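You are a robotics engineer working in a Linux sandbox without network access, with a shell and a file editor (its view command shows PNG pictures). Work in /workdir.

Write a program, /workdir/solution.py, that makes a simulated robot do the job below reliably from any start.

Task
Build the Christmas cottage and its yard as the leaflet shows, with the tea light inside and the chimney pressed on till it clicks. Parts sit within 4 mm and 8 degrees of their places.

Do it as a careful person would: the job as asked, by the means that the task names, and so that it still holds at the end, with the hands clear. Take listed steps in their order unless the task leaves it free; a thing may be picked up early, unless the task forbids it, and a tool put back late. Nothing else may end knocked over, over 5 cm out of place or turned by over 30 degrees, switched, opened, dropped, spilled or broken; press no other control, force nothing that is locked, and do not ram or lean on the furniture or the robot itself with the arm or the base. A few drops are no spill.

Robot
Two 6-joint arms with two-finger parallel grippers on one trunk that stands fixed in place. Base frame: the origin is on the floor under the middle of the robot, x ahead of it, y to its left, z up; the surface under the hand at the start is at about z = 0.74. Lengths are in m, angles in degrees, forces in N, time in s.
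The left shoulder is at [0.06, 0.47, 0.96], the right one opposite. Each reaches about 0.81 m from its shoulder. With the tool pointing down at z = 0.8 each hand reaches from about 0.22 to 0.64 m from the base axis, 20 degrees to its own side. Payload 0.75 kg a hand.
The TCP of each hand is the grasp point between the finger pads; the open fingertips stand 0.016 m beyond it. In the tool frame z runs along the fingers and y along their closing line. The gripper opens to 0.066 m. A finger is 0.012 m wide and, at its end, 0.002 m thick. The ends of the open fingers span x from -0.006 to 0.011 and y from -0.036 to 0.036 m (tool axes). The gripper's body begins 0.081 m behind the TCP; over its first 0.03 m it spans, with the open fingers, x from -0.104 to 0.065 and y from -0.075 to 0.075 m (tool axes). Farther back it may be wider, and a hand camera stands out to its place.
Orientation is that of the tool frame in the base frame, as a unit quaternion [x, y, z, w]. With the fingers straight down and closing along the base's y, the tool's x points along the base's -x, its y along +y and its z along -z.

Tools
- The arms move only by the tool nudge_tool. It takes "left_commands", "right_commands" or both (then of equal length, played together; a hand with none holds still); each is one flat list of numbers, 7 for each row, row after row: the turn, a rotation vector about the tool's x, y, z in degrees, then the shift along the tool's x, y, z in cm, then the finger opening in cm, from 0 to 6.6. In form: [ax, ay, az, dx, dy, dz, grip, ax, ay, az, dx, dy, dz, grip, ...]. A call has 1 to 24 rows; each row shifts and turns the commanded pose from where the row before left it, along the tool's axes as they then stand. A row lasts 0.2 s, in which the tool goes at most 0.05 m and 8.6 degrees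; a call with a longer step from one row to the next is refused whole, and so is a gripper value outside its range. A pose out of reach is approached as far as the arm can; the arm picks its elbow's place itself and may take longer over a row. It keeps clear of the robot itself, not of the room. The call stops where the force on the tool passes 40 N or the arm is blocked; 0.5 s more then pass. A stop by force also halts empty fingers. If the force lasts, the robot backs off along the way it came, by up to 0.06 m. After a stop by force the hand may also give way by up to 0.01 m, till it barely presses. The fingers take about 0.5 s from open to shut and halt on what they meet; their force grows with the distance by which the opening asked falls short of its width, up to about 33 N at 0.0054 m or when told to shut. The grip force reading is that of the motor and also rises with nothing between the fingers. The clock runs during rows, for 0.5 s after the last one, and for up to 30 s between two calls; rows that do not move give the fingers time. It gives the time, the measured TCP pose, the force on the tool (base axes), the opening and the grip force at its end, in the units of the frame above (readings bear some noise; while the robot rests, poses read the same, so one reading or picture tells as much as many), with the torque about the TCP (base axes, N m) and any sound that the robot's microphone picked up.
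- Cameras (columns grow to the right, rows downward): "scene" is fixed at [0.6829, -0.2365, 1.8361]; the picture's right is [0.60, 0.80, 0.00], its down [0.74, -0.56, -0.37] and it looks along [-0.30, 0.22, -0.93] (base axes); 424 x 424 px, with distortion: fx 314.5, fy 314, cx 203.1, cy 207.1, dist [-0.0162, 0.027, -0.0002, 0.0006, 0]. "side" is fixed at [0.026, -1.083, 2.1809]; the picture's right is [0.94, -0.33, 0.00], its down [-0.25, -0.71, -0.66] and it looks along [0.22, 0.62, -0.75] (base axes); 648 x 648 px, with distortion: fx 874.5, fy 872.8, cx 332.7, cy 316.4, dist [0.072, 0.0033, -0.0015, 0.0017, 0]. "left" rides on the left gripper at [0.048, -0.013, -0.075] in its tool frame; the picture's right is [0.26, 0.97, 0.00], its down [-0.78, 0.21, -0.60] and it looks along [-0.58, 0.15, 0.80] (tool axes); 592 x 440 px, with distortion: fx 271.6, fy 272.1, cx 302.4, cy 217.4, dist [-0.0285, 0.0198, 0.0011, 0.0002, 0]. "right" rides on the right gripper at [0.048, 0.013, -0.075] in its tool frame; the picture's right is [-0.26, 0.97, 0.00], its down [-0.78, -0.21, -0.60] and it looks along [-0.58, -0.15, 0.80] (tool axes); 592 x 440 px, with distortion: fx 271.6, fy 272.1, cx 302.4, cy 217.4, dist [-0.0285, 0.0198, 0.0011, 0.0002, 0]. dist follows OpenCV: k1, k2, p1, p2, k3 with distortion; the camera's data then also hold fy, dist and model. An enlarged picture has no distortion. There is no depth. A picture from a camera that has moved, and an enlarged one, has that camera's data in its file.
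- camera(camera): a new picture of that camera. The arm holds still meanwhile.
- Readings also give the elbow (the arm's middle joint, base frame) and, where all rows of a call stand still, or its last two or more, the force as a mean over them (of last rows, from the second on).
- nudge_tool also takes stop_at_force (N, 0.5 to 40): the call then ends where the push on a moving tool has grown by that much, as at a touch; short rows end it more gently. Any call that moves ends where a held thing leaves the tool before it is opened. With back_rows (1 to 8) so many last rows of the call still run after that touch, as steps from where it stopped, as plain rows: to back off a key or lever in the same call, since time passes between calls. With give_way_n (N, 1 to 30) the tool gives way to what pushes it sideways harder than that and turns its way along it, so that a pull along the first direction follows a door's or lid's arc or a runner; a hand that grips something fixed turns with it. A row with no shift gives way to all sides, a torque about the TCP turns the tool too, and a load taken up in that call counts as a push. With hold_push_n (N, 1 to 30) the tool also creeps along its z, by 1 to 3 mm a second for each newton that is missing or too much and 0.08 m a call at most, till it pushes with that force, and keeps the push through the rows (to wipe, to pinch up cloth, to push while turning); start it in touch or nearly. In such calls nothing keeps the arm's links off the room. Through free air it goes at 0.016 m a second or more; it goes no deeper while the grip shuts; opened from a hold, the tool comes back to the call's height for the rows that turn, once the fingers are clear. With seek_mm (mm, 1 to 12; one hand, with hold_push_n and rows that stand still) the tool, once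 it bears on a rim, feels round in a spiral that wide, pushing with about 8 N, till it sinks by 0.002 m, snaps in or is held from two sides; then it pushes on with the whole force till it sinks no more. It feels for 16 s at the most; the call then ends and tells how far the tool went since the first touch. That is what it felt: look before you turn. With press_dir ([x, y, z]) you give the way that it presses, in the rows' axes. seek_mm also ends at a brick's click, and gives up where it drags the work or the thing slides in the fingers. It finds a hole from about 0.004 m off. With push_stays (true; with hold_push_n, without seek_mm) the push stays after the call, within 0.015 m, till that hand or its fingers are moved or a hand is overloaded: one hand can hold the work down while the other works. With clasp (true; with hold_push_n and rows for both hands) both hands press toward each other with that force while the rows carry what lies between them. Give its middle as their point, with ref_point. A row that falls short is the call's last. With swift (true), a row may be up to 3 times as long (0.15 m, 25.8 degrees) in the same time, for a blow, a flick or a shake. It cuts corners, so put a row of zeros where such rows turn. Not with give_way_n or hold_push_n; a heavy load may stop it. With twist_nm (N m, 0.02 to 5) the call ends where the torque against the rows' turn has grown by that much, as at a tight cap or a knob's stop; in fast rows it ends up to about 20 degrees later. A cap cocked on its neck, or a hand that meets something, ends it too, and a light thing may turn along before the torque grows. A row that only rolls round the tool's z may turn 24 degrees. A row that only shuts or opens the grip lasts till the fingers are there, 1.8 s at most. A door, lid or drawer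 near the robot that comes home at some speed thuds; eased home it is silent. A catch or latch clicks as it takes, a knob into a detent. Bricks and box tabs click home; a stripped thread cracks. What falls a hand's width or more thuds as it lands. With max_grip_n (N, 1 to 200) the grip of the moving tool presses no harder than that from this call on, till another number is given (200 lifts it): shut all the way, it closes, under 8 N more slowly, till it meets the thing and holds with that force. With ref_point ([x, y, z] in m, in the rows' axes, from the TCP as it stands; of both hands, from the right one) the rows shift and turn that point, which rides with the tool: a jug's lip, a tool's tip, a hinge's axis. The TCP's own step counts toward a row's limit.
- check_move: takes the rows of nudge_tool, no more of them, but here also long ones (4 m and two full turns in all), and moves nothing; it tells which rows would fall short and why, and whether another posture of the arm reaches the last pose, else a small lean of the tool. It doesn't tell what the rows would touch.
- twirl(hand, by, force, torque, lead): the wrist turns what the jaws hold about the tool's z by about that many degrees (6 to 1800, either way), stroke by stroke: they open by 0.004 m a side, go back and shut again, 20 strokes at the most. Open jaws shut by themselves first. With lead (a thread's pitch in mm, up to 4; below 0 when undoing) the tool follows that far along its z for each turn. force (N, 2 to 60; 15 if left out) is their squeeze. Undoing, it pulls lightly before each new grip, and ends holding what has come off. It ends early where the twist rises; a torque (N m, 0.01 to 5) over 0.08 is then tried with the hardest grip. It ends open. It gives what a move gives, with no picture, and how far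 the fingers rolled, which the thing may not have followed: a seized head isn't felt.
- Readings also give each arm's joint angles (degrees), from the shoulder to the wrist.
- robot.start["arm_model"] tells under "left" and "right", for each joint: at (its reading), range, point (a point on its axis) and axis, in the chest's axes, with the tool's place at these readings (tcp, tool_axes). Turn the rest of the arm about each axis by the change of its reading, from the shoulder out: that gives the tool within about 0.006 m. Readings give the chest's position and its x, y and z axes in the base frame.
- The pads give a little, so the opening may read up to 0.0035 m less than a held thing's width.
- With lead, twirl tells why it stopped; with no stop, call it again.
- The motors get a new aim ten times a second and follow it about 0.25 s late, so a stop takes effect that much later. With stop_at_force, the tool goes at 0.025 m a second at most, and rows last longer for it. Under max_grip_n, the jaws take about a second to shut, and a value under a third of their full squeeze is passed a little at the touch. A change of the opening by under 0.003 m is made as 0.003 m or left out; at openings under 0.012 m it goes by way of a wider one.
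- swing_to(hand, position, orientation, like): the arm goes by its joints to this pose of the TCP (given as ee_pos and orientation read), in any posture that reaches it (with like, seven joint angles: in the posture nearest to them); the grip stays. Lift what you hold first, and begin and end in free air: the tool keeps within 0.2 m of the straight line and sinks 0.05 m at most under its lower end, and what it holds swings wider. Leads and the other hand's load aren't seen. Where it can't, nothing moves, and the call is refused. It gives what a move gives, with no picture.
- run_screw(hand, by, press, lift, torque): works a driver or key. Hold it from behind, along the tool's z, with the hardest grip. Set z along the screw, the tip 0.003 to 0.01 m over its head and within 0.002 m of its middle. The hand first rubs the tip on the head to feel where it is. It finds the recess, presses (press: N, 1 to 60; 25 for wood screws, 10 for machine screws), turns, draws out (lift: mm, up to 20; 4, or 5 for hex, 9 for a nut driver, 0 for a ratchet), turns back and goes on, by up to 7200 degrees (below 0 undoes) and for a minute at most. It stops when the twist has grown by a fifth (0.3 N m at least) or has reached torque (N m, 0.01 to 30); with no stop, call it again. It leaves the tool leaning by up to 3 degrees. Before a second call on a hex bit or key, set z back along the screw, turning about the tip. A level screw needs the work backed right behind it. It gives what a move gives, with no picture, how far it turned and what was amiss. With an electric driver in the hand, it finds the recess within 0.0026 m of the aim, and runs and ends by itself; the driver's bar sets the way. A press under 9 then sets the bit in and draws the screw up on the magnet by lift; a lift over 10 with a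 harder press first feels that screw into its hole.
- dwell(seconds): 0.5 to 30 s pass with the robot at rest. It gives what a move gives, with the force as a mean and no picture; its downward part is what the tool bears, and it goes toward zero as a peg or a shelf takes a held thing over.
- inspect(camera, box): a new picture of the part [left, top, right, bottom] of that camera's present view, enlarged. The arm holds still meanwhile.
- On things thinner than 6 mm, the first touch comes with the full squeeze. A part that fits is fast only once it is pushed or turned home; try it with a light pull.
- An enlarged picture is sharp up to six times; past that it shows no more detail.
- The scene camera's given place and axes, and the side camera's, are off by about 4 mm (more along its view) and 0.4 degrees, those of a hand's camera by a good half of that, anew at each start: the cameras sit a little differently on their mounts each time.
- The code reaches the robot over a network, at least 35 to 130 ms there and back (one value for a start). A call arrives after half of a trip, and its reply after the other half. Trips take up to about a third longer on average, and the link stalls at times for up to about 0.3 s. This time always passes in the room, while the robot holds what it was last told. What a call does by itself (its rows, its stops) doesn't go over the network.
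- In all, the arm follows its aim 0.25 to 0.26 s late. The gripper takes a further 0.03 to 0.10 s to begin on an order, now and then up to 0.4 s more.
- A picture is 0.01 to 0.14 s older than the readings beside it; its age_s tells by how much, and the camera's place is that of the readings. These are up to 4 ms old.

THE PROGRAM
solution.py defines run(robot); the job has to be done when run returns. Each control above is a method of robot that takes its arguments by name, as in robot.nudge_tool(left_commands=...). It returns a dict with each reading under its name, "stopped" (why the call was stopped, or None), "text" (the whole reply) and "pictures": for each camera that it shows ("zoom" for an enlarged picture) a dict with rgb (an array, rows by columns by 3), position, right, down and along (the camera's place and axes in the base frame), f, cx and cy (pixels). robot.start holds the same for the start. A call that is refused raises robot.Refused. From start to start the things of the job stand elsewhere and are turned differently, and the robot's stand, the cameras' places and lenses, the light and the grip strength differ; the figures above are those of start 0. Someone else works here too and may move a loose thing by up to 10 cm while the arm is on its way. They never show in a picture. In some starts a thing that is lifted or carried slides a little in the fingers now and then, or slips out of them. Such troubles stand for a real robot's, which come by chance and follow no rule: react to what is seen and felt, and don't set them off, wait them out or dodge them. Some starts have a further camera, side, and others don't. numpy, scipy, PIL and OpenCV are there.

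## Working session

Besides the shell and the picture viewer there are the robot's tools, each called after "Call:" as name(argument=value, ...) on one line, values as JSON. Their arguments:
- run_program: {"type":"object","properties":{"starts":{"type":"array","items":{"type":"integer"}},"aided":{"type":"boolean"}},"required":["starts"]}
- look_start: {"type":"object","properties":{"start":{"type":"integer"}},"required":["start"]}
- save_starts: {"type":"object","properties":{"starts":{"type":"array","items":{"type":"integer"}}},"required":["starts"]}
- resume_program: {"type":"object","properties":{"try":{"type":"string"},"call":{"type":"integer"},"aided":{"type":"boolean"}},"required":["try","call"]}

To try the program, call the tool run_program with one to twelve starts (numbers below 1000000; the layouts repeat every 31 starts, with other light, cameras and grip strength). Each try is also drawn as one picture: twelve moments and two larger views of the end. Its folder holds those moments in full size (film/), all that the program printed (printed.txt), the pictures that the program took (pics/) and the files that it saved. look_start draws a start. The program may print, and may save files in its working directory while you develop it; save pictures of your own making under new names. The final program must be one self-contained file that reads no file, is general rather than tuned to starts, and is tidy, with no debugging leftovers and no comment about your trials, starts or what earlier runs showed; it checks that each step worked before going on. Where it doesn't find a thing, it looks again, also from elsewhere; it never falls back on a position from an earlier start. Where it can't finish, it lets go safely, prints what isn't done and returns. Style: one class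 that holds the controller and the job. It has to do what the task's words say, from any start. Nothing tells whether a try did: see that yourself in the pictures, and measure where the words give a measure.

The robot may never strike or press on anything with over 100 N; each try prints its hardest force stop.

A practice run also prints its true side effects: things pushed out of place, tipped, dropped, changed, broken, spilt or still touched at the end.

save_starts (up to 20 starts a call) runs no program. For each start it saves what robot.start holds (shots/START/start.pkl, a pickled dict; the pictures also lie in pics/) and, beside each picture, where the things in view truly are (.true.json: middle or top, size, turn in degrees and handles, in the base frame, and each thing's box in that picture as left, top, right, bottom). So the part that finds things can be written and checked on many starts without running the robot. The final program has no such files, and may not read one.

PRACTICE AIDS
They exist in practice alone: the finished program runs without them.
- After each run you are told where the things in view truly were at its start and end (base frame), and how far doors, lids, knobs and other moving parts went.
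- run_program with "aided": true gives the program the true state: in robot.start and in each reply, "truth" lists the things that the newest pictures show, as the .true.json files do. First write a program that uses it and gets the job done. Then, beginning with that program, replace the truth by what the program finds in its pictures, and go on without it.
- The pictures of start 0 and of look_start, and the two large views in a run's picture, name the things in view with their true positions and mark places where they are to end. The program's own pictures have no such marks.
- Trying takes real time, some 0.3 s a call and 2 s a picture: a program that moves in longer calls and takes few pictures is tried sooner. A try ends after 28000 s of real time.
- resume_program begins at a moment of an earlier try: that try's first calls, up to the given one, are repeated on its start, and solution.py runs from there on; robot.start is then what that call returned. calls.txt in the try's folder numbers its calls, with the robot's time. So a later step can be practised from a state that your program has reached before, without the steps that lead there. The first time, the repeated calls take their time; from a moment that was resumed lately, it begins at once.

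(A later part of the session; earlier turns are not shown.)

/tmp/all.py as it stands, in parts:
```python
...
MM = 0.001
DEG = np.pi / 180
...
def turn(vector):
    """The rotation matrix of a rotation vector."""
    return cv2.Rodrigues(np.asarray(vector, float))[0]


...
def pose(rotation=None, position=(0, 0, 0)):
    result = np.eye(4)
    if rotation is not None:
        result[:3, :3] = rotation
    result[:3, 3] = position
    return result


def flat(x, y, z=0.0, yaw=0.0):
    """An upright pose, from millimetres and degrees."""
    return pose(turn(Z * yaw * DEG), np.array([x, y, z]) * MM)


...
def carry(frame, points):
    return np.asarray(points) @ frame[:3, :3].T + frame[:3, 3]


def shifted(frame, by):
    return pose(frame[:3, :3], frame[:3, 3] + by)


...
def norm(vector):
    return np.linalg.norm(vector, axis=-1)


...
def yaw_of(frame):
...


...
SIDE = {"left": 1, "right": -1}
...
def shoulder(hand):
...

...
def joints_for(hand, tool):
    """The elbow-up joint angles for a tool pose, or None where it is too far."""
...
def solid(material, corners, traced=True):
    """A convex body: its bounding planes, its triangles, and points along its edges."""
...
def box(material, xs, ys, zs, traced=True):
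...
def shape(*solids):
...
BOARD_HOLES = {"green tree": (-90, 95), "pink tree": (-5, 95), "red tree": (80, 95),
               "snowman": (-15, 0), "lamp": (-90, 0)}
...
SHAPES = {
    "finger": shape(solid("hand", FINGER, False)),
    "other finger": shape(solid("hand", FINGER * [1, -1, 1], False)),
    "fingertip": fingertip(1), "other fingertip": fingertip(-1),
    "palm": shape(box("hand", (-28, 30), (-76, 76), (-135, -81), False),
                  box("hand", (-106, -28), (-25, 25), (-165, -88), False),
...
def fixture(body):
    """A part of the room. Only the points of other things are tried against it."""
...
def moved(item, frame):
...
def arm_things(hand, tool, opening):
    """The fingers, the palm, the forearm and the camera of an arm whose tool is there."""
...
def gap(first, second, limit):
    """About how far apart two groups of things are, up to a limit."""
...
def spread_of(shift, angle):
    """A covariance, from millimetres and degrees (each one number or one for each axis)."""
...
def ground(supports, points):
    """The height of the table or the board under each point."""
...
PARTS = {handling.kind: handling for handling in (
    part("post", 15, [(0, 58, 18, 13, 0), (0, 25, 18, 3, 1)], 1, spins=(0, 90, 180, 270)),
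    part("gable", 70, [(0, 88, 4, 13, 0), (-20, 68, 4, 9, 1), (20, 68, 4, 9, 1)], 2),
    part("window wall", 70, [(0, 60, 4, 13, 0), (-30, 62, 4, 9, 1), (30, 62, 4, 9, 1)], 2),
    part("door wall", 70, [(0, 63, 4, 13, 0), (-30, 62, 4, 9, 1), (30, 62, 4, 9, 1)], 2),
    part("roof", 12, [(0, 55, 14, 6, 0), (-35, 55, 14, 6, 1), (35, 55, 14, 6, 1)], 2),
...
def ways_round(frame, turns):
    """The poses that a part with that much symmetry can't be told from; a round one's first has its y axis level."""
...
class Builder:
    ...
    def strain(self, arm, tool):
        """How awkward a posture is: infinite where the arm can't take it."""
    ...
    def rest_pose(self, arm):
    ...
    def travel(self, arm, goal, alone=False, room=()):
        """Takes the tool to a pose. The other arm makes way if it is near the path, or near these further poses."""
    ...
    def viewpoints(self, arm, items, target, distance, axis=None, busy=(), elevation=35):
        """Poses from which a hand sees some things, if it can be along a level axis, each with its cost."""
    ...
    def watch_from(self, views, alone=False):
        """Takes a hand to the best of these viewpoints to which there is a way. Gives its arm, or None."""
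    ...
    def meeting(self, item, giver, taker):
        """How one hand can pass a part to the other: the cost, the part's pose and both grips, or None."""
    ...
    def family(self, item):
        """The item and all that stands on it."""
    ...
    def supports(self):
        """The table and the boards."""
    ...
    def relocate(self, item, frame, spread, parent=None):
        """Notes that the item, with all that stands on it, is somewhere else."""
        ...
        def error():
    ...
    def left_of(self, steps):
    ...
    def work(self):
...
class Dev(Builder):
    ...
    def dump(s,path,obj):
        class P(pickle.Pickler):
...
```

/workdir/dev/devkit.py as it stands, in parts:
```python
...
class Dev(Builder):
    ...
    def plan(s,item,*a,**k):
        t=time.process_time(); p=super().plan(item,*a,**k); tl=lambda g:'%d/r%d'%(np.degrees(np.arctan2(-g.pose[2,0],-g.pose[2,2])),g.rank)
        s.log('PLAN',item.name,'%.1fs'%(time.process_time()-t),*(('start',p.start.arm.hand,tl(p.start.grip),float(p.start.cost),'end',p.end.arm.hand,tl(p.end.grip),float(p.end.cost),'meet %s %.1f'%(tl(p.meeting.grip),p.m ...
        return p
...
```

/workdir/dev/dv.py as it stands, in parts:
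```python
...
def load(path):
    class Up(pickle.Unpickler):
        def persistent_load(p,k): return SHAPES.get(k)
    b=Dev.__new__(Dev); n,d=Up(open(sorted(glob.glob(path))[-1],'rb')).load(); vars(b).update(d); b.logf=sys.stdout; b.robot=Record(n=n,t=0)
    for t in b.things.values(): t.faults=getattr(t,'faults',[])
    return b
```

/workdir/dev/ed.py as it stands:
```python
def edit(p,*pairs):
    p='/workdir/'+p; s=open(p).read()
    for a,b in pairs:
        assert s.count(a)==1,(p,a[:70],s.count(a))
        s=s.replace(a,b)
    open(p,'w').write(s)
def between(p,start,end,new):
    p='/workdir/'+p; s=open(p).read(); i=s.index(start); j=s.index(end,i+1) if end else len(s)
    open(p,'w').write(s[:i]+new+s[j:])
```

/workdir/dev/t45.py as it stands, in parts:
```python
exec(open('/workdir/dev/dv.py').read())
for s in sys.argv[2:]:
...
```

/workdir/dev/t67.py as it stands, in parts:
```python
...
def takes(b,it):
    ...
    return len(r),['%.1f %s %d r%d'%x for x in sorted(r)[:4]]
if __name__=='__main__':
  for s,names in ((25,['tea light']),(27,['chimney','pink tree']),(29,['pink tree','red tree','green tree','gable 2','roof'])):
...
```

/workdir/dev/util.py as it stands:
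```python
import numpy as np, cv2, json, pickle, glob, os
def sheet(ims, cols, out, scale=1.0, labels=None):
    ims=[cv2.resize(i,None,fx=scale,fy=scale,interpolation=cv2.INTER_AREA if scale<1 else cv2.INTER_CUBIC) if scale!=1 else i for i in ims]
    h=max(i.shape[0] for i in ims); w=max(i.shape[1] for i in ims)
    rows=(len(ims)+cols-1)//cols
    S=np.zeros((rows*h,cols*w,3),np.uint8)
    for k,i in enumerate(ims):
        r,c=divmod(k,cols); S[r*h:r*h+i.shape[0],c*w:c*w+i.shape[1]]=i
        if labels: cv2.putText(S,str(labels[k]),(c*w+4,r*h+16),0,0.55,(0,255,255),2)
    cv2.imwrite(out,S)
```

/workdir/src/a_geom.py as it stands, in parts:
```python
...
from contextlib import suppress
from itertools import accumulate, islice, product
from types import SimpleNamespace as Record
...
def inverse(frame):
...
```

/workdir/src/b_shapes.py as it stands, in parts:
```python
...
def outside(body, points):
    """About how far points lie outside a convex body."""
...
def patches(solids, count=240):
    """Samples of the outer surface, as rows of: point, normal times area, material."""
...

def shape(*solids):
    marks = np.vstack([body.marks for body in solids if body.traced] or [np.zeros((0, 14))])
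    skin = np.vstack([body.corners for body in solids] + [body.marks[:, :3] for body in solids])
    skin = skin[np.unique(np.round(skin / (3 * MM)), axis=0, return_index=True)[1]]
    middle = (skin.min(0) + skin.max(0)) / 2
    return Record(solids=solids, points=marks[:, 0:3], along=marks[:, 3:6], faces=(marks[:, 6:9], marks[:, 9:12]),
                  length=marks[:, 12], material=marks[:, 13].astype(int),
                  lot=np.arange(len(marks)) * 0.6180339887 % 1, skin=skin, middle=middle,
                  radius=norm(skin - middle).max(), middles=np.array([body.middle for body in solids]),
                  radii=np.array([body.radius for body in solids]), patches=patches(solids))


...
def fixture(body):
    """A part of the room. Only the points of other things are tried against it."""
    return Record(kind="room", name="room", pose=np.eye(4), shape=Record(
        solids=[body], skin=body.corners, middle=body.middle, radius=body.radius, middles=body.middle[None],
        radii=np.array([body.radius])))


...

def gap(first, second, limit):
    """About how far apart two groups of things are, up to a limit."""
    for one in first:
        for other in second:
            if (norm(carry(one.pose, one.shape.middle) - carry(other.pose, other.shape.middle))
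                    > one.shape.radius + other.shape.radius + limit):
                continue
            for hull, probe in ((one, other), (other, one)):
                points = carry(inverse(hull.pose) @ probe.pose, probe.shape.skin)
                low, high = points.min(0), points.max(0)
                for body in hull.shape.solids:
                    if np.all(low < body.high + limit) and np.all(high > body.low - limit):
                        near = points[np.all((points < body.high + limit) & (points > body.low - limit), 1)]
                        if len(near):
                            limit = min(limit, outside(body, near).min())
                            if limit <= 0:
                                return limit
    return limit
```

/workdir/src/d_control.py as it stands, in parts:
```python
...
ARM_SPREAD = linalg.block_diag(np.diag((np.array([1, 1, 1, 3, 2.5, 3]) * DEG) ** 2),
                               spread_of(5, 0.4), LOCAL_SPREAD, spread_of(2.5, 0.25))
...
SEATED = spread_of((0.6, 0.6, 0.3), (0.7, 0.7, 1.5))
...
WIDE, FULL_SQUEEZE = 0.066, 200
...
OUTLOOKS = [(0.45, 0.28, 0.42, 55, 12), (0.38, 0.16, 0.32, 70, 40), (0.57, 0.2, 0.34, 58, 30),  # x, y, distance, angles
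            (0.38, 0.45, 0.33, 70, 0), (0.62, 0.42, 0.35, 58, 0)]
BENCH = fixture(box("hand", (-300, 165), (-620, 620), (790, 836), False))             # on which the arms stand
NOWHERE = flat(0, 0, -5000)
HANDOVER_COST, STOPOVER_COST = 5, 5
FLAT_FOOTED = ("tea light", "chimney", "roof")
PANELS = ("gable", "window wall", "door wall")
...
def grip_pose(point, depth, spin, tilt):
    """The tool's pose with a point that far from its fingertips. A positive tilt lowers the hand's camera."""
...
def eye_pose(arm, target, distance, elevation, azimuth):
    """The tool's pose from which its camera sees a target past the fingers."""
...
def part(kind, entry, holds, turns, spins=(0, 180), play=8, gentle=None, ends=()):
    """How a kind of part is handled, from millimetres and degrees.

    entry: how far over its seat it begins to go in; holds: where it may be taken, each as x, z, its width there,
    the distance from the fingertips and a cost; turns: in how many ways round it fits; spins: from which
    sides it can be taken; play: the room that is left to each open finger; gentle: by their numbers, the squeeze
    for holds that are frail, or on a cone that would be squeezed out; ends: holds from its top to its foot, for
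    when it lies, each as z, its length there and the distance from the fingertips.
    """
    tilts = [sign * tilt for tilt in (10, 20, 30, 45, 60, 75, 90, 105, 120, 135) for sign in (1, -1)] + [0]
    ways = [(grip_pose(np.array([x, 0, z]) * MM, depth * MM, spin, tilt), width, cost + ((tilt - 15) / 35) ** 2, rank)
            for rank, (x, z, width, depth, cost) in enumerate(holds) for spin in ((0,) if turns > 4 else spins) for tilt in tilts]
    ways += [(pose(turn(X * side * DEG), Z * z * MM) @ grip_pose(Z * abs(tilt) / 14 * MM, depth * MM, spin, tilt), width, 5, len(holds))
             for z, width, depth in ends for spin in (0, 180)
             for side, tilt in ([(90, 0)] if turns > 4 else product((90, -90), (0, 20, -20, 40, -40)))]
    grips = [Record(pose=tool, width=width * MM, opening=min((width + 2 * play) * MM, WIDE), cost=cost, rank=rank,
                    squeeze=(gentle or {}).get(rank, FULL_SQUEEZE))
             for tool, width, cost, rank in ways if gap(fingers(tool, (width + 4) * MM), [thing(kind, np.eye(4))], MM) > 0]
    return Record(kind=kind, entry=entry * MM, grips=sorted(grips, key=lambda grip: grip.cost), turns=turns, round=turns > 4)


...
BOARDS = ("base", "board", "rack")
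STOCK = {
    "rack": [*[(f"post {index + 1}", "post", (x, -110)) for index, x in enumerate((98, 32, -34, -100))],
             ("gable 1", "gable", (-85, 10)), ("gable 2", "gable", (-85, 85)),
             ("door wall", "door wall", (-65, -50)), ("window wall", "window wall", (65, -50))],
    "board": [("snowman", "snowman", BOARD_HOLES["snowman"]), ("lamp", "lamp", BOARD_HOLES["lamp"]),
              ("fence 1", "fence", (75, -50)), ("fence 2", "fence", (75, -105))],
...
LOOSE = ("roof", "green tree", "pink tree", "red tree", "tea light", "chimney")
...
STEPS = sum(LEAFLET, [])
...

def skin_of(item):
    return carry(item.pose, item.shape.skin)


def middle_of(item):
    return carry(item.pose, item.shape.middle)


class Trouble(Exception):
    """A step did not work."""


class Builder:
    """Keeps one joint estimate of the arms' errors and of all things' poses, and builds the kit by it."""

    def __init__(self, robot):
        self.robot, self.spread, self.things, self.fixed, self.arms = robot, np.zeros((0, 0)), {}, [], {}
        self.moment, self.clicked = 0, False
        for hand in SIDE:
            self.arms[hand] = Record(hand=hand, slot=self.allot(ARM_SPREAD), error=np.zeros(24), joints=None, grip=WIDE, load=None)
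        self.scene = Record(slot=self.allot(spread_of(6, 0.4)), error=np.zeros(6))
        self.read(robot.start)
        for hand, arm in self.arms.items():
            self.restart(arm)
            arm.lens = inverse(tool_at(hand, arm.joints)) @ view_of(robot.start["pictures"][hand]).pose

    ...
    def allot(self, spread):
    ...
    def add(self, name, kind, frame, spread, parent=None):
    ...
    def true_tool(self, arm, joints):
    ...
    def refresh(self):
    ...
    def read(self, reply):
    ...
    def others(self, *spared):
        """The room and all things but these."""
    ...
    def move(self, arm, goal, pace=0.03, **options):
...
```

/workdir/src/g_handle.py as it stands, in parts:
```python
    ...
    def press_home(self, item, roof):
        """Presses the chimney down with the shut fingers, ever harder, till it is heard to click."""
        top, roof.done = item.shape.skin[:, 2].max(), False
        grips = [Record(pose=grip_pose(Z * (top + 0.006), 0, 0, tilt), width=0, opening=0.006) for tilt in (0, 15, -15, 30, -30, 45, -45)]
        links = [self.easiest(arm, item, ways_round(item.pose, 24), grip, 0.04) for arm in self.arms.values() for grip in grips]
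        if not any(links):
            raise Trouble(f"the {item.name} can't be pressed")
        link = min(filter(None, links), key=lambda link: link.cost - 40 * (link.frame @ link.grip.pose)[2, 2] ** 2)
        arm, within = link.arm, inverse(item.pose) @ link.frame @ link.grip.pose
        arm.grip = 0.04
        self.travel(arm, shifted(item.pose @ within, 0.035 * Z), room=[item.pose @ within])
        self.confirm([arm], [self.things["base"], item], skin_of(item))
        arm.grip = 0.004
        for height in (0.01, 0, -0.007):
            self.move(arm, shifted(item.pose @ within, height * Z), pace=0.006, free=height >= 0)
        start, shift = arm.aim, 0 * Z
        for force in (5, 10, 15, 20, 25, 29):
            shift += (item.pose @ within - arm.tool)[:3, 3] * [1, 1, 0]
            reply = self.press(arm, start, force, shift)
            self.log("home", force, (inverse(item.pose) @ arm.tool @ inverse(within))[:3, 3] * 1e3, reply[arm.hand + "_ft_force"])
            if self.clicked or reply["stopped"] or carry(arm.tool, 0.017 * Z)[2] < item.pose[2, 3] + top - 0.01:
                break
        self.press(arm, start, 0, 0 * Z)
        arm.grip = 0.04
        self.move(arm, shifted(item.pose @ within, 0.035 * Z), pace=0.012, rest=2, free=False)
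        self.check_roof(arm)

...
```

```bash
cd /workdir/dev && cat > mc.py <<'E'
# plan-level Monte Carlo: python mc.py FROM TO [STEP]  (seed<31 = recorded layout)
from dv import *
L=pickle.load(open('/workdir/dev/lay.pkl','rb'))
REF=load('/workdir/runs/033_start24/cp_survey*')
def room(near,right,left,leaf):
    top=740
    return [fixture(box("table",(near,1200),(right,left),(top-30,top))),fixture(box("snow",(0,1200),(left+18,left+100),(top-30,top+600),False)),BENCH,
            fixture(box("hand",(near-100,1200),(right-600,right-20),(top-30,top),False)),fixture(box("hand",(near-100,1200),(right-600,right-130),(top,top+120),False)),fixture(solid('hand',leaf,False))]
class Sim(Builder):
    def __init__(s,seed,out=None):
        s.out=out or open('/tmp/mc/%d.txt'%seed,'w'); s.seed=seed; s.r=np.random.default_rng(seed); s.n=0; s.events=[]
        s.robot=Record(Refused=KeyError); s.spread=np.zeros((0,0)); s.things={}; s.fixed=[]; s.arms={}; s.moment=0; s.clicked=False
        for hand in SIDE:
            a=s.arms[hand]=Record(hand=hand,slot=s.allot(ARM_SPREAD),error=np.zeros(24),grip=WIDE,opening=WIDE,load=None,lens=REF.arms[hand].lens,synced=True)
            a.error[:6]=s.r.normal(size=6)*np.array([.7,.7,.7,2,2,2])*DEG; a.aim=a.joints=joints_for(hand,s.rest_pose(a))
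        s.scene=Record(slot=s.allot(spread_of(6,.4)),error=np.zeros(6)); s.refresh()
    def log(s,*a):
        if a[0] in('TROUBLE','ASIDE','SCOOP','FETCH','TOW'): s.events.append(a[0][0]+':'+str(a[1]))
        if a[0] not in('hover','touch','press','lower','lowered','level','home','HOME','REVIEW','closed','RESULT'): print('[%d]'%s.n,*[('%.2f'%x if isinstance(x,float) else x) for x in a],file=s.out,flush=True)
    def note(s,t): pass
    def plan(s,item,*a,**k):
        t=time.process_time(); p=super().plan(item,*a,**k); tl=lambda g:'%d/r%d'%(np.degrees(np.arctan2(-g.pose[2,0],-g.pose[2,2])),g.rank)
        s.log('PLAN',item.name,'%.1fs'%(time.process_time()-t),*(('start',p.start.arm.hand,tl(p.start.grip),float(p.start.cost),'end',p.end.arm.hand,tl(p.end.grip),float(p.end.cost),'meet %s %.1f'%(tl(p.meeting.grip),p.meeting.cost) if p.meeting else 'STOP %s'%(p.end.frame[:3,3]*1e3).round() if p.stopover else '','= %.1f'%p.cost) if p else ('none',)))
        return p
    def rest(s,kind,R,xy,sink=0):
        F=s.things['board'].pose@pose(R,np.r_[xy,0]*MM); P=carry(F,SHAPES[kind].skin)
        return shifted(F,Z*((ground(s.supports(),P)-P[:,2]).max()-sink))
    def draw(s,name):
        r=s.r; side=r.choice([90,0,-90,180],p=[.42,.36,.12,.1] if 'tree' in name else [.25,.25,.3,.2]); half=140 if side%180 else 135
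        edge=lambda out:(turn(Z*side*DEG)@[half+out,r.uniform(-130,140),0])[:2]; tip=lambda yaw,t:turn(Z*yaw*DEG)@turn(Y*t*DEG); u=r.random(); on=r.uniform(-125,125,2)
        if 'tree' in name:
            if u<.38: return s.things['board'].pose@flat(*BOARD_HOLES[name])
            if u<.68: return s.rest(name,np.eye(3),edge(r.uniform(12,17)))
            return s.rest(name,tip(side+r.normal()*7,{'g':101,'r':104,'p':106}[name[0]]),edge(r.uniform(48,70)))
        if name=='tea light':
            if u<.62: return s.rest(name,np.eye(3),on)
            if u<.86: return s.rest(name,tip(side,r.uniform(34,42)),edge(r.uniform(8,13)))
            return s.rest(name,tip(r.uniform(0,360),r.choice([90,135])),edge(r.uniform(25,65)))
        if u<.55: return s.rest(name,tip(r.uniform(0,360),85.5),on)
        if u<.8: return s.rest(name,tip(r.uniform(0,360),85.5),edge(r.uniform(15,70)))
        if u<.95: return s.rest(name,tip(0,r.choice([0,180,180])),edge(r.uniform(15,25)))
        return s.rest(name,tip(side+r.normal()*20,128),edge(2))
    def survey(s):
        r=s.r
        for name in BOARDS+LOOSE:
            item=s.add(name,name,NOWHERE,SEATED); item.sure=name in BOARDS
            for member,kind,place in STOCK.get(name,()): s.add(member,kind,NOWHERE@flat(*place),SEATED,item)
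        T=s.things
        if s.seed<31:
            l=L[s.seed]; t=l['fixed'][0]/MM; s.fixed=room(t[:,0].min(),t[:,1].min(),t[:,1].max(),l['fixed'][-1]/MM)
            for n in BOARDS+LOOSE: s.relocate(T[n],l['poses'][n],SEATED)
        else:
            near=r.choice([225,273,323,370],p=[.13,.4,.32,.15]); yo=r.choice([0,50,100,-50],p=[.62,.15,.15,.08]); l=L[r.choice(sorted(L))]; t=l['fixed'][0]/MM
            s.fixed=room(near,yo-578,yo+612,l['fixed'][-1]/MM+[near-t[:,0].min(),yo+612-t[:,1].max(),0])
            while True:
                s.relocate(T['board'],flat(near+r.uniform(168,238),yo+r.uniform(-328,-272),758,-89+r.normal()*5),SEATED)
                s.relocate(T['rack'],flat(near+r.uniform(170,240),yo+r.uniform(312,362),758,-93+r.normal()*7),SEATED)
                s.relocate(T['base'],flat(near+r.uniform(170,255),yo+r.uniform(-20,50),760,r.choice([-90,0,90,180],p=[.55,.2,.1,.15])+r.normal()*8),SEATED)
                if gap([T['base']],[T['board'],T['rack']],.015)>=.015: break
            while True:
                T['roof'].pose=T['rack'].pose@flat(r.uniform(35,100),r.uniform(57,113),0,r.choice([0,90])+r.normal()*20)
                if gap([T['roof']],s.family(T['rack'])[1:],.01)>=.01: break
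            for n in LOOSE[1:]:
                while True:
                    T[n].pose=s.draw(n); P=skin_of(T[n]); g=ground(s.supports(),P)
                    if gap([T[n]],s.others(T[n],T['board'],s.fixed[0]),.006)>=.006 and P[:,0].min()>near*MM+.01 and (np.ptp(g)<MM or .5<abs(T[n].pose[2,2])<.9): break
        s.log('LAYOUT near %.0f'%(s.fixed[0].shape.solids[0].low[0]*1e3),*['%s %s/%.0f;'%(n,(middle_of(T[n])[:2]*1e3).round(),np.degrees(np.arccos(T[n].pose[2,2].clip(-1,1)) if n in LOOSE[1:] else yaw_of(T[n].pose))) for n in BOARDS+LOOSE])
        s.mover=s.seed>=31 and r.random()<.25 or s.seed==19
        s.outlook(1)
    def outlook(s,index):
        for arm in s.arms.values():
            x,y,d,e,a=OUTLOOKS[index%len(OUTLOOKS)]; side=SIDE[arm.hand]; s.travel(arm,eye_pose(arm,np.array([x,y*side,.75]),d,e,-a*side))
    def tick(s):
        s.n+=1
        if s.n>2500: raise RuntimeError('cap')
    def follow(s,arm,path,pace=0,rest=1,free=True,**o):
        s.tick(); arm.aim=arm.joints=path[-1]
        if not arm.load and arm.grip>0: arm.opening=arm.grip
        s.refresh(); return dict(stopped=None)
    def send(s,arm,aims,rest=0,**o): return s.follow(arm,aims or [arm.joints])
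    def set_grip(s,arm,opening,**o):
        s.tick(); arm.grip=opening; arm.opening=opening or getattr(s,'width',.0465)
    def close_on(s,arm,item,grip):
        s.width=grip.width; r=super().close_on(arm,item,grip); del s.width; return r
    def press(s,arm,start,force,shift):
        if arm.load: s.move(arm,shifted(arm.tool,-.004*Z))
        elif s.things['roof'].parent is s.things['base']: s.clicked=True
        else: s.move(arm,shifted(s.true_tool(arm,start),shift))
        return {'stopped':None,arm.hand+'_ft_force':0}
    def look(s,arms,focus,close=None):
        s.tick(); base=s.things['base']
        if s.mover and focus==[base]:
            s.mover=False
            for _ in range(30):
                d=turn(Z*s.r.uniform(0,6.3))@X*s.r.uniform(.05,.1) if s.seed>=31 else np.array([.09,.02,0]); m=moved(base,shifted(base.pose,d))
                if s.seed<31 or gap([m],s.others(base,*s.fixed[:1]),.005)>=.005: base.pose=m.pose; s.log('MOVED',d); s.events.append('moved'); raise Trouble('moved')
        return []
    def pinpoint(s,item):
        target,axis=middle_of(item),None
        for _ in range(2):
            arm=s.watch_from([v for arm in s.arms.values() if not arm.load for v in s.viewpoints(arm,[item],target,.14+item.shape.radius,axis,elevation=45)])
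            if arm: axis=np.cross(Z,target-(arm.tool@arm.lens)[:3,3])
            else: s.events.append('noview:'+item.name)
        item.sure=True
    def review(s): return True
    def hand_over(s,item,m): s.events.append('h:'+item.name[:4]); super().hand_over(item,m)
    def build(s,name,*a):
        if getattr(s,'current','')!=name: s.current=name; s.log('=====',name)
        return super().build(name,*a)
    def finish(s):
        if s.left_of(STEPS): Dev.dump(s,'/tmp/mc/%d.pkl'%s.seed,(0,{k:v for k,v in vars(s).items() if k not in('out','robot')}))
        super().finish()
if __name__=='__main__':
    import io,contextlib,collections; os.makedirs('/tmp/mc',exist_ok=True)
    for seed in eval(sys.argv[1]):
        if seed<31 and seed not in L: continue
        t=time.time(); b=Sim(seed); o=io.StringIO()
        try:
            with contextlib.redirect_stdout(o): b.work()
        except Exception: traceback.print_exc(file=b.out); b.events.append('EXC')
        left=[x[0] for x in b.left_of(STEPS)]
        print(seed,'FAIL '+left[0] if left else 'ok','%.0fs n=%d'%(time.time()-t,b.n),'; '.join(k+'*%d'%v*(v>1) for k,v in collections.Counter(b.events).items()),flush=True)
E
cd /workdir && python - <<'E'
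import sys; sys.path.insert(0,'dev')
from ed import *
edit('src/d_control.py',("105, 120, 135) for sign","105, 120, 135, 150) for sign"))
E
cd dev; export OMP_NUM_THREADS=1 OPENBLAS_NUM_THREADS=1; (timeout 550 python mc.py "[24,27]" &  timeout 550 python mc.py "[100,29]"; wait)
```

```text
100 FAIL red tree 88s n=405 h:chim; h:pink; A:red tree*10; T:no grip gets hold of the red tree*10
24 ok 153s n=535 A:roof; h:roof; h:gree
27 FAIL chimney 79s n=333 A:red tree; A:chimney*10; T:no grip gets hold of the chimney*10
29 FAIL post 2 240s n=371 A:post 2*10; h:post*3; A:post 3*5; A:post 4*5
```

```bash
cd /workdir/dev; export OMP_NUM_THREADS=1 OPENBLAS_NUM_THREADS=1; (timeout 550 python -m cProfile -o /tmp/prof mc.py "[2]" & (head -1 /tmp/mc/100.txt; head -1 /tmp/mc/27.txt; cat > t71.py <<'E'
from mc import *
from t67 import takes
def lsim(seed):
    b=load('/tmp/mc/%d.pkl'%seed); return b
def reasons(b,it,grips=None):
    import collections; kind=PARTS[it.kind]; c=collections.Counter(); obstacles=b.others(it); rows=[]
    for arm in b.arms.values():
        for g in grips or kind.grips:
            for f in ways_round(it.pose,kind.turns if kind.round else 1):
                tool=f@g.pose
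                if tool[2,2]>.05 or abs(tool[2,1])>.5 or b.strain(arm,tool)==np.inf: continue
                p=arm_things(arm.hand,tool,g.width+.0045)
                far=min((gap(p[2:],[o],.03),o.name) for o in obstacles+[it]); near=min((gap(p[:2],[o],.007),o.name) for o in obstacles)
                rows.append((-min(far[0]-.008,near[0]-.001),'%s t%d r%d down%.0f roll%.0f strain %.1f+%.1f far %.0f %s near %.1f %s'%(arm.hand[0],np.degrees(np.arctan2(-g.pose[2,0],-g.pose[2,2])),g.rank,np.degrees(np.arccos(-tool[2,2])),np.degrees(np.arcsin(tool[2,1])),b.strain(arm,tool),b.strain(arm,shifted(tool,.04*Z)),far[0]*1e3,far[1],near[0]*1e3,near[1])))
    for r in sorted(rows)[:10]: print('   ',r[1])
if __name__=='__main__':
    for a in sys.argv[1:]:
        s,n=a.split(':'); b=lsim(int(s)); it=b.things[n]; print(a,middle_of(it)*1e3,it.pose[:3,2],'radial %.3f'%min(norm((middle_of(it)-shoulder(h))[:2]) for h in SIDE),takes(b,it)); reasons(b,it)
E
python t71.py "100:red tree" 27:chimney "27:pink tree"); wait); python -c "
import pstats; pstats.Stats('/tmp/prof').sort_stats('cumtime').print_stats('all.py',28)" | tail -32 | cut -c1-120
```

```text
[0] LAYOUT near 323 base [500.  -1.]/2; board [ 547. -289.]/-91; rack [520. 319.]/-93; roof [577. 226.]/-9; green tree [ 644. -201.]/0; pink tree [ 575. -521.]/106; red tree [ 786. -293.]/104; tea light [ 478. -274.]/0; chimney [ 630. -333.]/86;
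[0] LAYOUT near 320 base [570. 134.]/84; board [ 521. -191.]/-90; rack [510. 435.]/-92; roof [567. 377.]/-96; green tree [ 576. -442.]/100; pink tree [ 748. -223.]/106; red tree [489. -10.]/78; tea light [ 587. -228.]/1; chimney [ 722. -273.]/84;
100:red tree [ 786.41 -293.33  753.18] [ 0.96 -0.16 -0.24] radial 0.748 (0, [])
27:chimney [ 722.09 -273.5   750.54] [-0.55 -0.83  0.1 ] radial 0.691 (0, [])
    r t45 r1 down42 roll15 strain 0.0+0.0 far 12 room near -0.9 room
    r t45 r0 down42 roll15 strain 0.0+0.0 far 8 green tree near -1.4 room
    r t-45 r1 down42 roll-15 strain 0.0+0.0 far 9 board near -1.5 room
    r t-45 r0 down42 roll-15 strain 0.0+0.0 far 14 board near -2.0 room
    r t59 r1 down37 roll30 strain 0.1+0.0 far 18 board near -2.7 room
    r t-59 r1 down37 roll-30 strain 0.1+0.0 far 13 board near -3.1 room
    r t59 r2 down37 roll30 strain 0.1+0.0 far 17 board near -3.4 room
    r t-59 r2 down37 roll-30 strain 0.1+0.1 far 14 board near -3.8 room
    r t59 r0 down37 roll30 strain 0.2+0.1 far 18 board near -3.8 room
    r t-45 r1 down47 roll-30 strain 1.0+0.7 far 3 board near -3.8 room
27:pink tree [ 748.2  -222.62  754.46] [ 0.96 -0.04 -0.27] radial 0.731 (1, ['2.2 r 150 r3'])
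    r t150 r3 down46 roll14 strain 0.3+0.2 far 8 board near 7.0 base
    r t150 r3 down49 roll29 strain 1.3+0.9 far 3 board near 5.0 board
    r t-150 r3 down46 roll-14 strain 0.4+0.2 far -7 board near 7.0 base
2 ok 211s n=536 h:chim; h:gree; h:fenc

   ncalls  tottime  percall  cumtime  percall filename:lineno(function)
        1    0.000    0.000  211.218  211.218 /tmp/all.py:2314(work)
        1    0.000    0.000  210.942  210.942 /tmp/all.py:2282(assemble)
       23    0.000    0.000  182.795    7.948 /tmp/all.py:2112(persist)
       19    0.001    0.000  182.256    9.592 /tmp/all.py:2130(build)
    75360   31.236    0.000  174.572    0.002 /tmp/all.py:372(gap)
       18    0.000    0.000  101.700    5.650 /tmp/all.py:2081(bring)
      137    0.003    0.000   97.577    0.712 /tmp/all.py:1261(route)
     1111    0.121    0.000   95.019    0.086 /tmp/all.py:1231(passable)
      174    0.101    0.001   92.662    0.533 /tmp/all.py:1263(joined)
       43    0.000    0.000   91.844    2.136 /tmp/all.py:2064(plan_for)
       43    0.020    0.000   91.827    2.136 /tmp/all.py:1430(plan)
    98/84    0.002    0.000   83.843    0.998 /tmp/all.py:1282(travel)
       19    0.005    0.000   80.621    4.243 /tmp/all.py:1883(fit_in)
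       41    0.000    0.000   78.765    1.921 /tmp/all.py:2142(<lambda>)
    23490    0.082    0.000   78.474    0.003 /tmp/all.py:1237(<genexpr>)
     3279    0.356    0.000   78.100    0.024 /tmp/all.py:1352(easiest)
     7255    0.035    0.000   77.376    0.011 /tmp/all.py:1447(link)
      120    0.012    0.000   48.187    0.402 /tmp/all.py:1454(direct)
 15658134   36.873    0.000   38.198    0.000 /tmp/all.py:46(carry)
  7405373    4.295    0.000   33.776    0.000 /tmp/all.py:63(norm)
       31    0.001    0.000   31.274    1.009 /tmp/all.py:1338(watch_from)
      970    0.003    0.000   28.051    0.029 /tmp/all.py:1472(<genexpr>)
        2    0.001    0.000   27.502   13.751 /tmp/all.py:2213(clear_way)
       43    0.154    0.004   19.777    0.460 /tmp/all.py:1315(viewpoints)
       48    0.000    0.000   15.608    0.325 /tmp/all.py:1678(locate)
    59215    0.482    0.000   14.181    0.000 /tmp/all.py:363(arm_things)
     1521    0.004    0.000   14.089    0.009 /tmp/all.py:1463(passing)
     1477    0.080    0.000   14.084    0.010 /tmp/all.py:1398(meeting)
```

```bash
cd /workdir && python - <<'E'
import sys; sys.path.insert(0,'dev')
from ed import *
s=open('src/b_shapes.py').read()
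i=s.index('def gap(first, second, limit):')
s=s[:i]+'''def skin_of(item):
    return carry(item.pose, item.shape.skin)


def middle_of(item):
    return carry(item.pose, item.shape.middle)


def gap(first, second, limit):
    """About how far apart two groups of things are, up to a limit."""
    middles, radii = np.reshape([middle_of(other) for other in second], (-1, 3)), [other.shape.radius for other in second]
    for one in first:
        for other, distance in zip(second, norm(middles - middle_of(one)) - radii - one.shape.radius):
            for hull, probe in ((one, other), (other, one)) if distance < limit else ():
                points = carry(inverse(hull.pose) @ probe.pose, probe.shape.skin).T.copy()
                boxes = np.all((points.min(1) < hull.shape.highs + limit) & (points.max(1) > hull.shape.lows - limit), 1)
                for body in compress(hull.shape.solids, boxes):
                    near = np.all((points < body.high[:, None] + limit) & (points > body.low[:, None] - limit), 0)
                    limit = outside(body, points.T[near]).min(initial=limit)
                    if limit <= 0:
                        return limit
    return limit


'''
open('src/b_shapes.py','w').write(s)
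edit('src/d_control.py',('''def skin_of(item):
    return carry(item.pose, item.shape.skin)


def middle_of(item):
    return carry(item.pose, item.shape.middle)


''',''))
edit('src/a_geom.py',("import accumulate, islice","import accumulate, compress, islice"))
edit('src/b_shapes.py',('''def shape(*solids):
''','''def bounds(solids, skin):
    """Some bodies, points on their surface, and the balls and boxes round them."""
    middle = (skin.min(0) + skin.max(0)) / 2
    middles, radii, lows, highs = map(np.array, zip(*[(body.middle, body.radius, body.low, body.high) for body in solids]))
    return Record(solids=solids, skin=skin, middle=middle, radius=norm(skin - middle).max(),
                  middles=middles, radii=radii, lows=lows, highs=highs)


def shape(*solids):
'''),('''    middle = (skin.min(0) + skin.max(0)) / 2
    return Record(solids=solids, points=marks[:, 0:3], along=marks[:, 3:6], faces=(marks[:, 6:9], marks[:, 9:12]),
                  length=marks[:, 12], material=marks[:, 13].astype(int),
                  lot=np.arange(len(marks)) * 0.6180339887 % 1, skin=skin, middle=middle,
                  radius=norm(skin - middle).max(), middles=np.array([body.middle for body in solids]),
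                  radii=np.array([body.radius for body in solids]), patches=patches(solids))
''','''    return Record(**vars(bounds(solids, skin)), points=marks[:, 0:3], along=marks[:, 3:6],
                  faces=(marks[:, 6:9], marks[:, 9:12]), length=marks[:, 12], material=marks[:, 13].astype(int),
                  lot=np.arange(len(marks)) * 0.6180339887 % 1, patches=patches(solids))
'''),('''    return Record(kind="room", name="room", pose=np.eye(4), shape=Record(
        solids=[body], skin=body.corners, middle=body.middle, radius=body.radius, middles=body.middle[None],
        radii=np.array([body.radius])))
''','''    return Record(kind="room", name="room", pose=np.eye(4), shape=bounds([body], body.corners))
'''))
edit('dev/dv.py',("    for t in b.things.values(): t.faults","    b.fixed=[fixture(f.shape.solids[0]) for f in b.fixed]\n    for t in b.things.values(): t.faults"))
E
tail -c 200 src/b_shapes.py | cat -A | tail -4; head -3 src/c_vision.py; cd dev; export OMP_NUM_THREADS=1 OPENBLAS_NUM_THREADS=1; cat > t72.py <<'E'
from dv import *
for s in (29,81):
    b=load('/workdir/runs/033_start%d/cp_finish*'%s); base=b.things['base']; ring=base.pose@flat(0,35); print(s,ring[:3,3])
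    for arm in b.arms.values():
      for tilt in (30,38,45,52):
        rows=[]
        for spin in range(0,360,15):
            tool=ring@grip_pose(Z*5*MM*np.sin(tilt*DEG),0,spin,tilt)
            if b.strain(arm,tool)<np.inf:
                P=arm_things(arm.hand,tool,WIDE)
                rows.append('%d:%.1f/%.1f/%.0f %s/base %.0f'%(spin,b.strain(arm,tool),b.strain(arm,shifted(tool,-.06*X)),*min((gap(P,[o],.03)*1e3,o.name) for o in b.others(base,b.fixed[0])),gap(P[2:],[base],.03)*1e3))
        print(arm.hand,tilt,rows)
E
python t72.py; grep -n "drag\|ASIDE\|TROUBLE" ../runs/033_start29/log.txt | head; grep -n "drag\|ASIDE\|TROUBLE" ../runs/033_start81/log.txt | head
```

```text
                        return limit$
    return limit$
$
$
# ---------------------------------------------------------------- seeing

def view_of(picture):
29 [0.63 0.02 0.76]
left 30 []
left 38 []
left 45 ['45:0.6/inf/-3 post 1/base 13']
left 52 ['30:0.8/inf/-3 post 1/base 6', '60:0.7/0.6/-6 post 1/base 6']
right 30 []
right 38 []
right 45 []
right 52 []
81 [0.64 0.01 0.76]
left 30 []
left 38 []
left 45 []
left 52 []
right 30 []
right 38 []
right 45 []
right 52 []
40:[78 140s] drag [0.59 0.02 0.76] [-0.13  0.02  0.  ]
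41:[78 140s] drag [0.59 0.02 0.76] [-0.13  0.02  0.  ]
64:[111 184s] ASIDE post 2
106:[192 332s] ASIDE post 3
126:[233 428s] ASIDE post 3
135:[251 448s] ASIDE post 3
144:[269 466s] ASIDE post 3
153:[288 487s] ASIDE post 3
162:[306 506s] ASIDE post 4
184:[346 590s] ASIDE post 4
41:[79 162s] drag [ 0.52 -0.01  0.76] [-0.14  0.03  0.  ]
45:[82 172s] TROUBLE the base is not where it was expected
50:[90 184s] drag [0.61 0.01 0.76] [-0.23  0.    0.  ]
55:[99 202s] ASIDE roof
75:[137 264s] drag [0.61 0.01 0.76] [-0.23  0.03  0.  ]
114:[211 384s] ASIDE post 2
135:[249 470s] ASIDE post 2
149:[267 503s] ASIDE post 2
161:[285 533s] ASIDE post 2
177:[303 566s] ASIDE post 2
```

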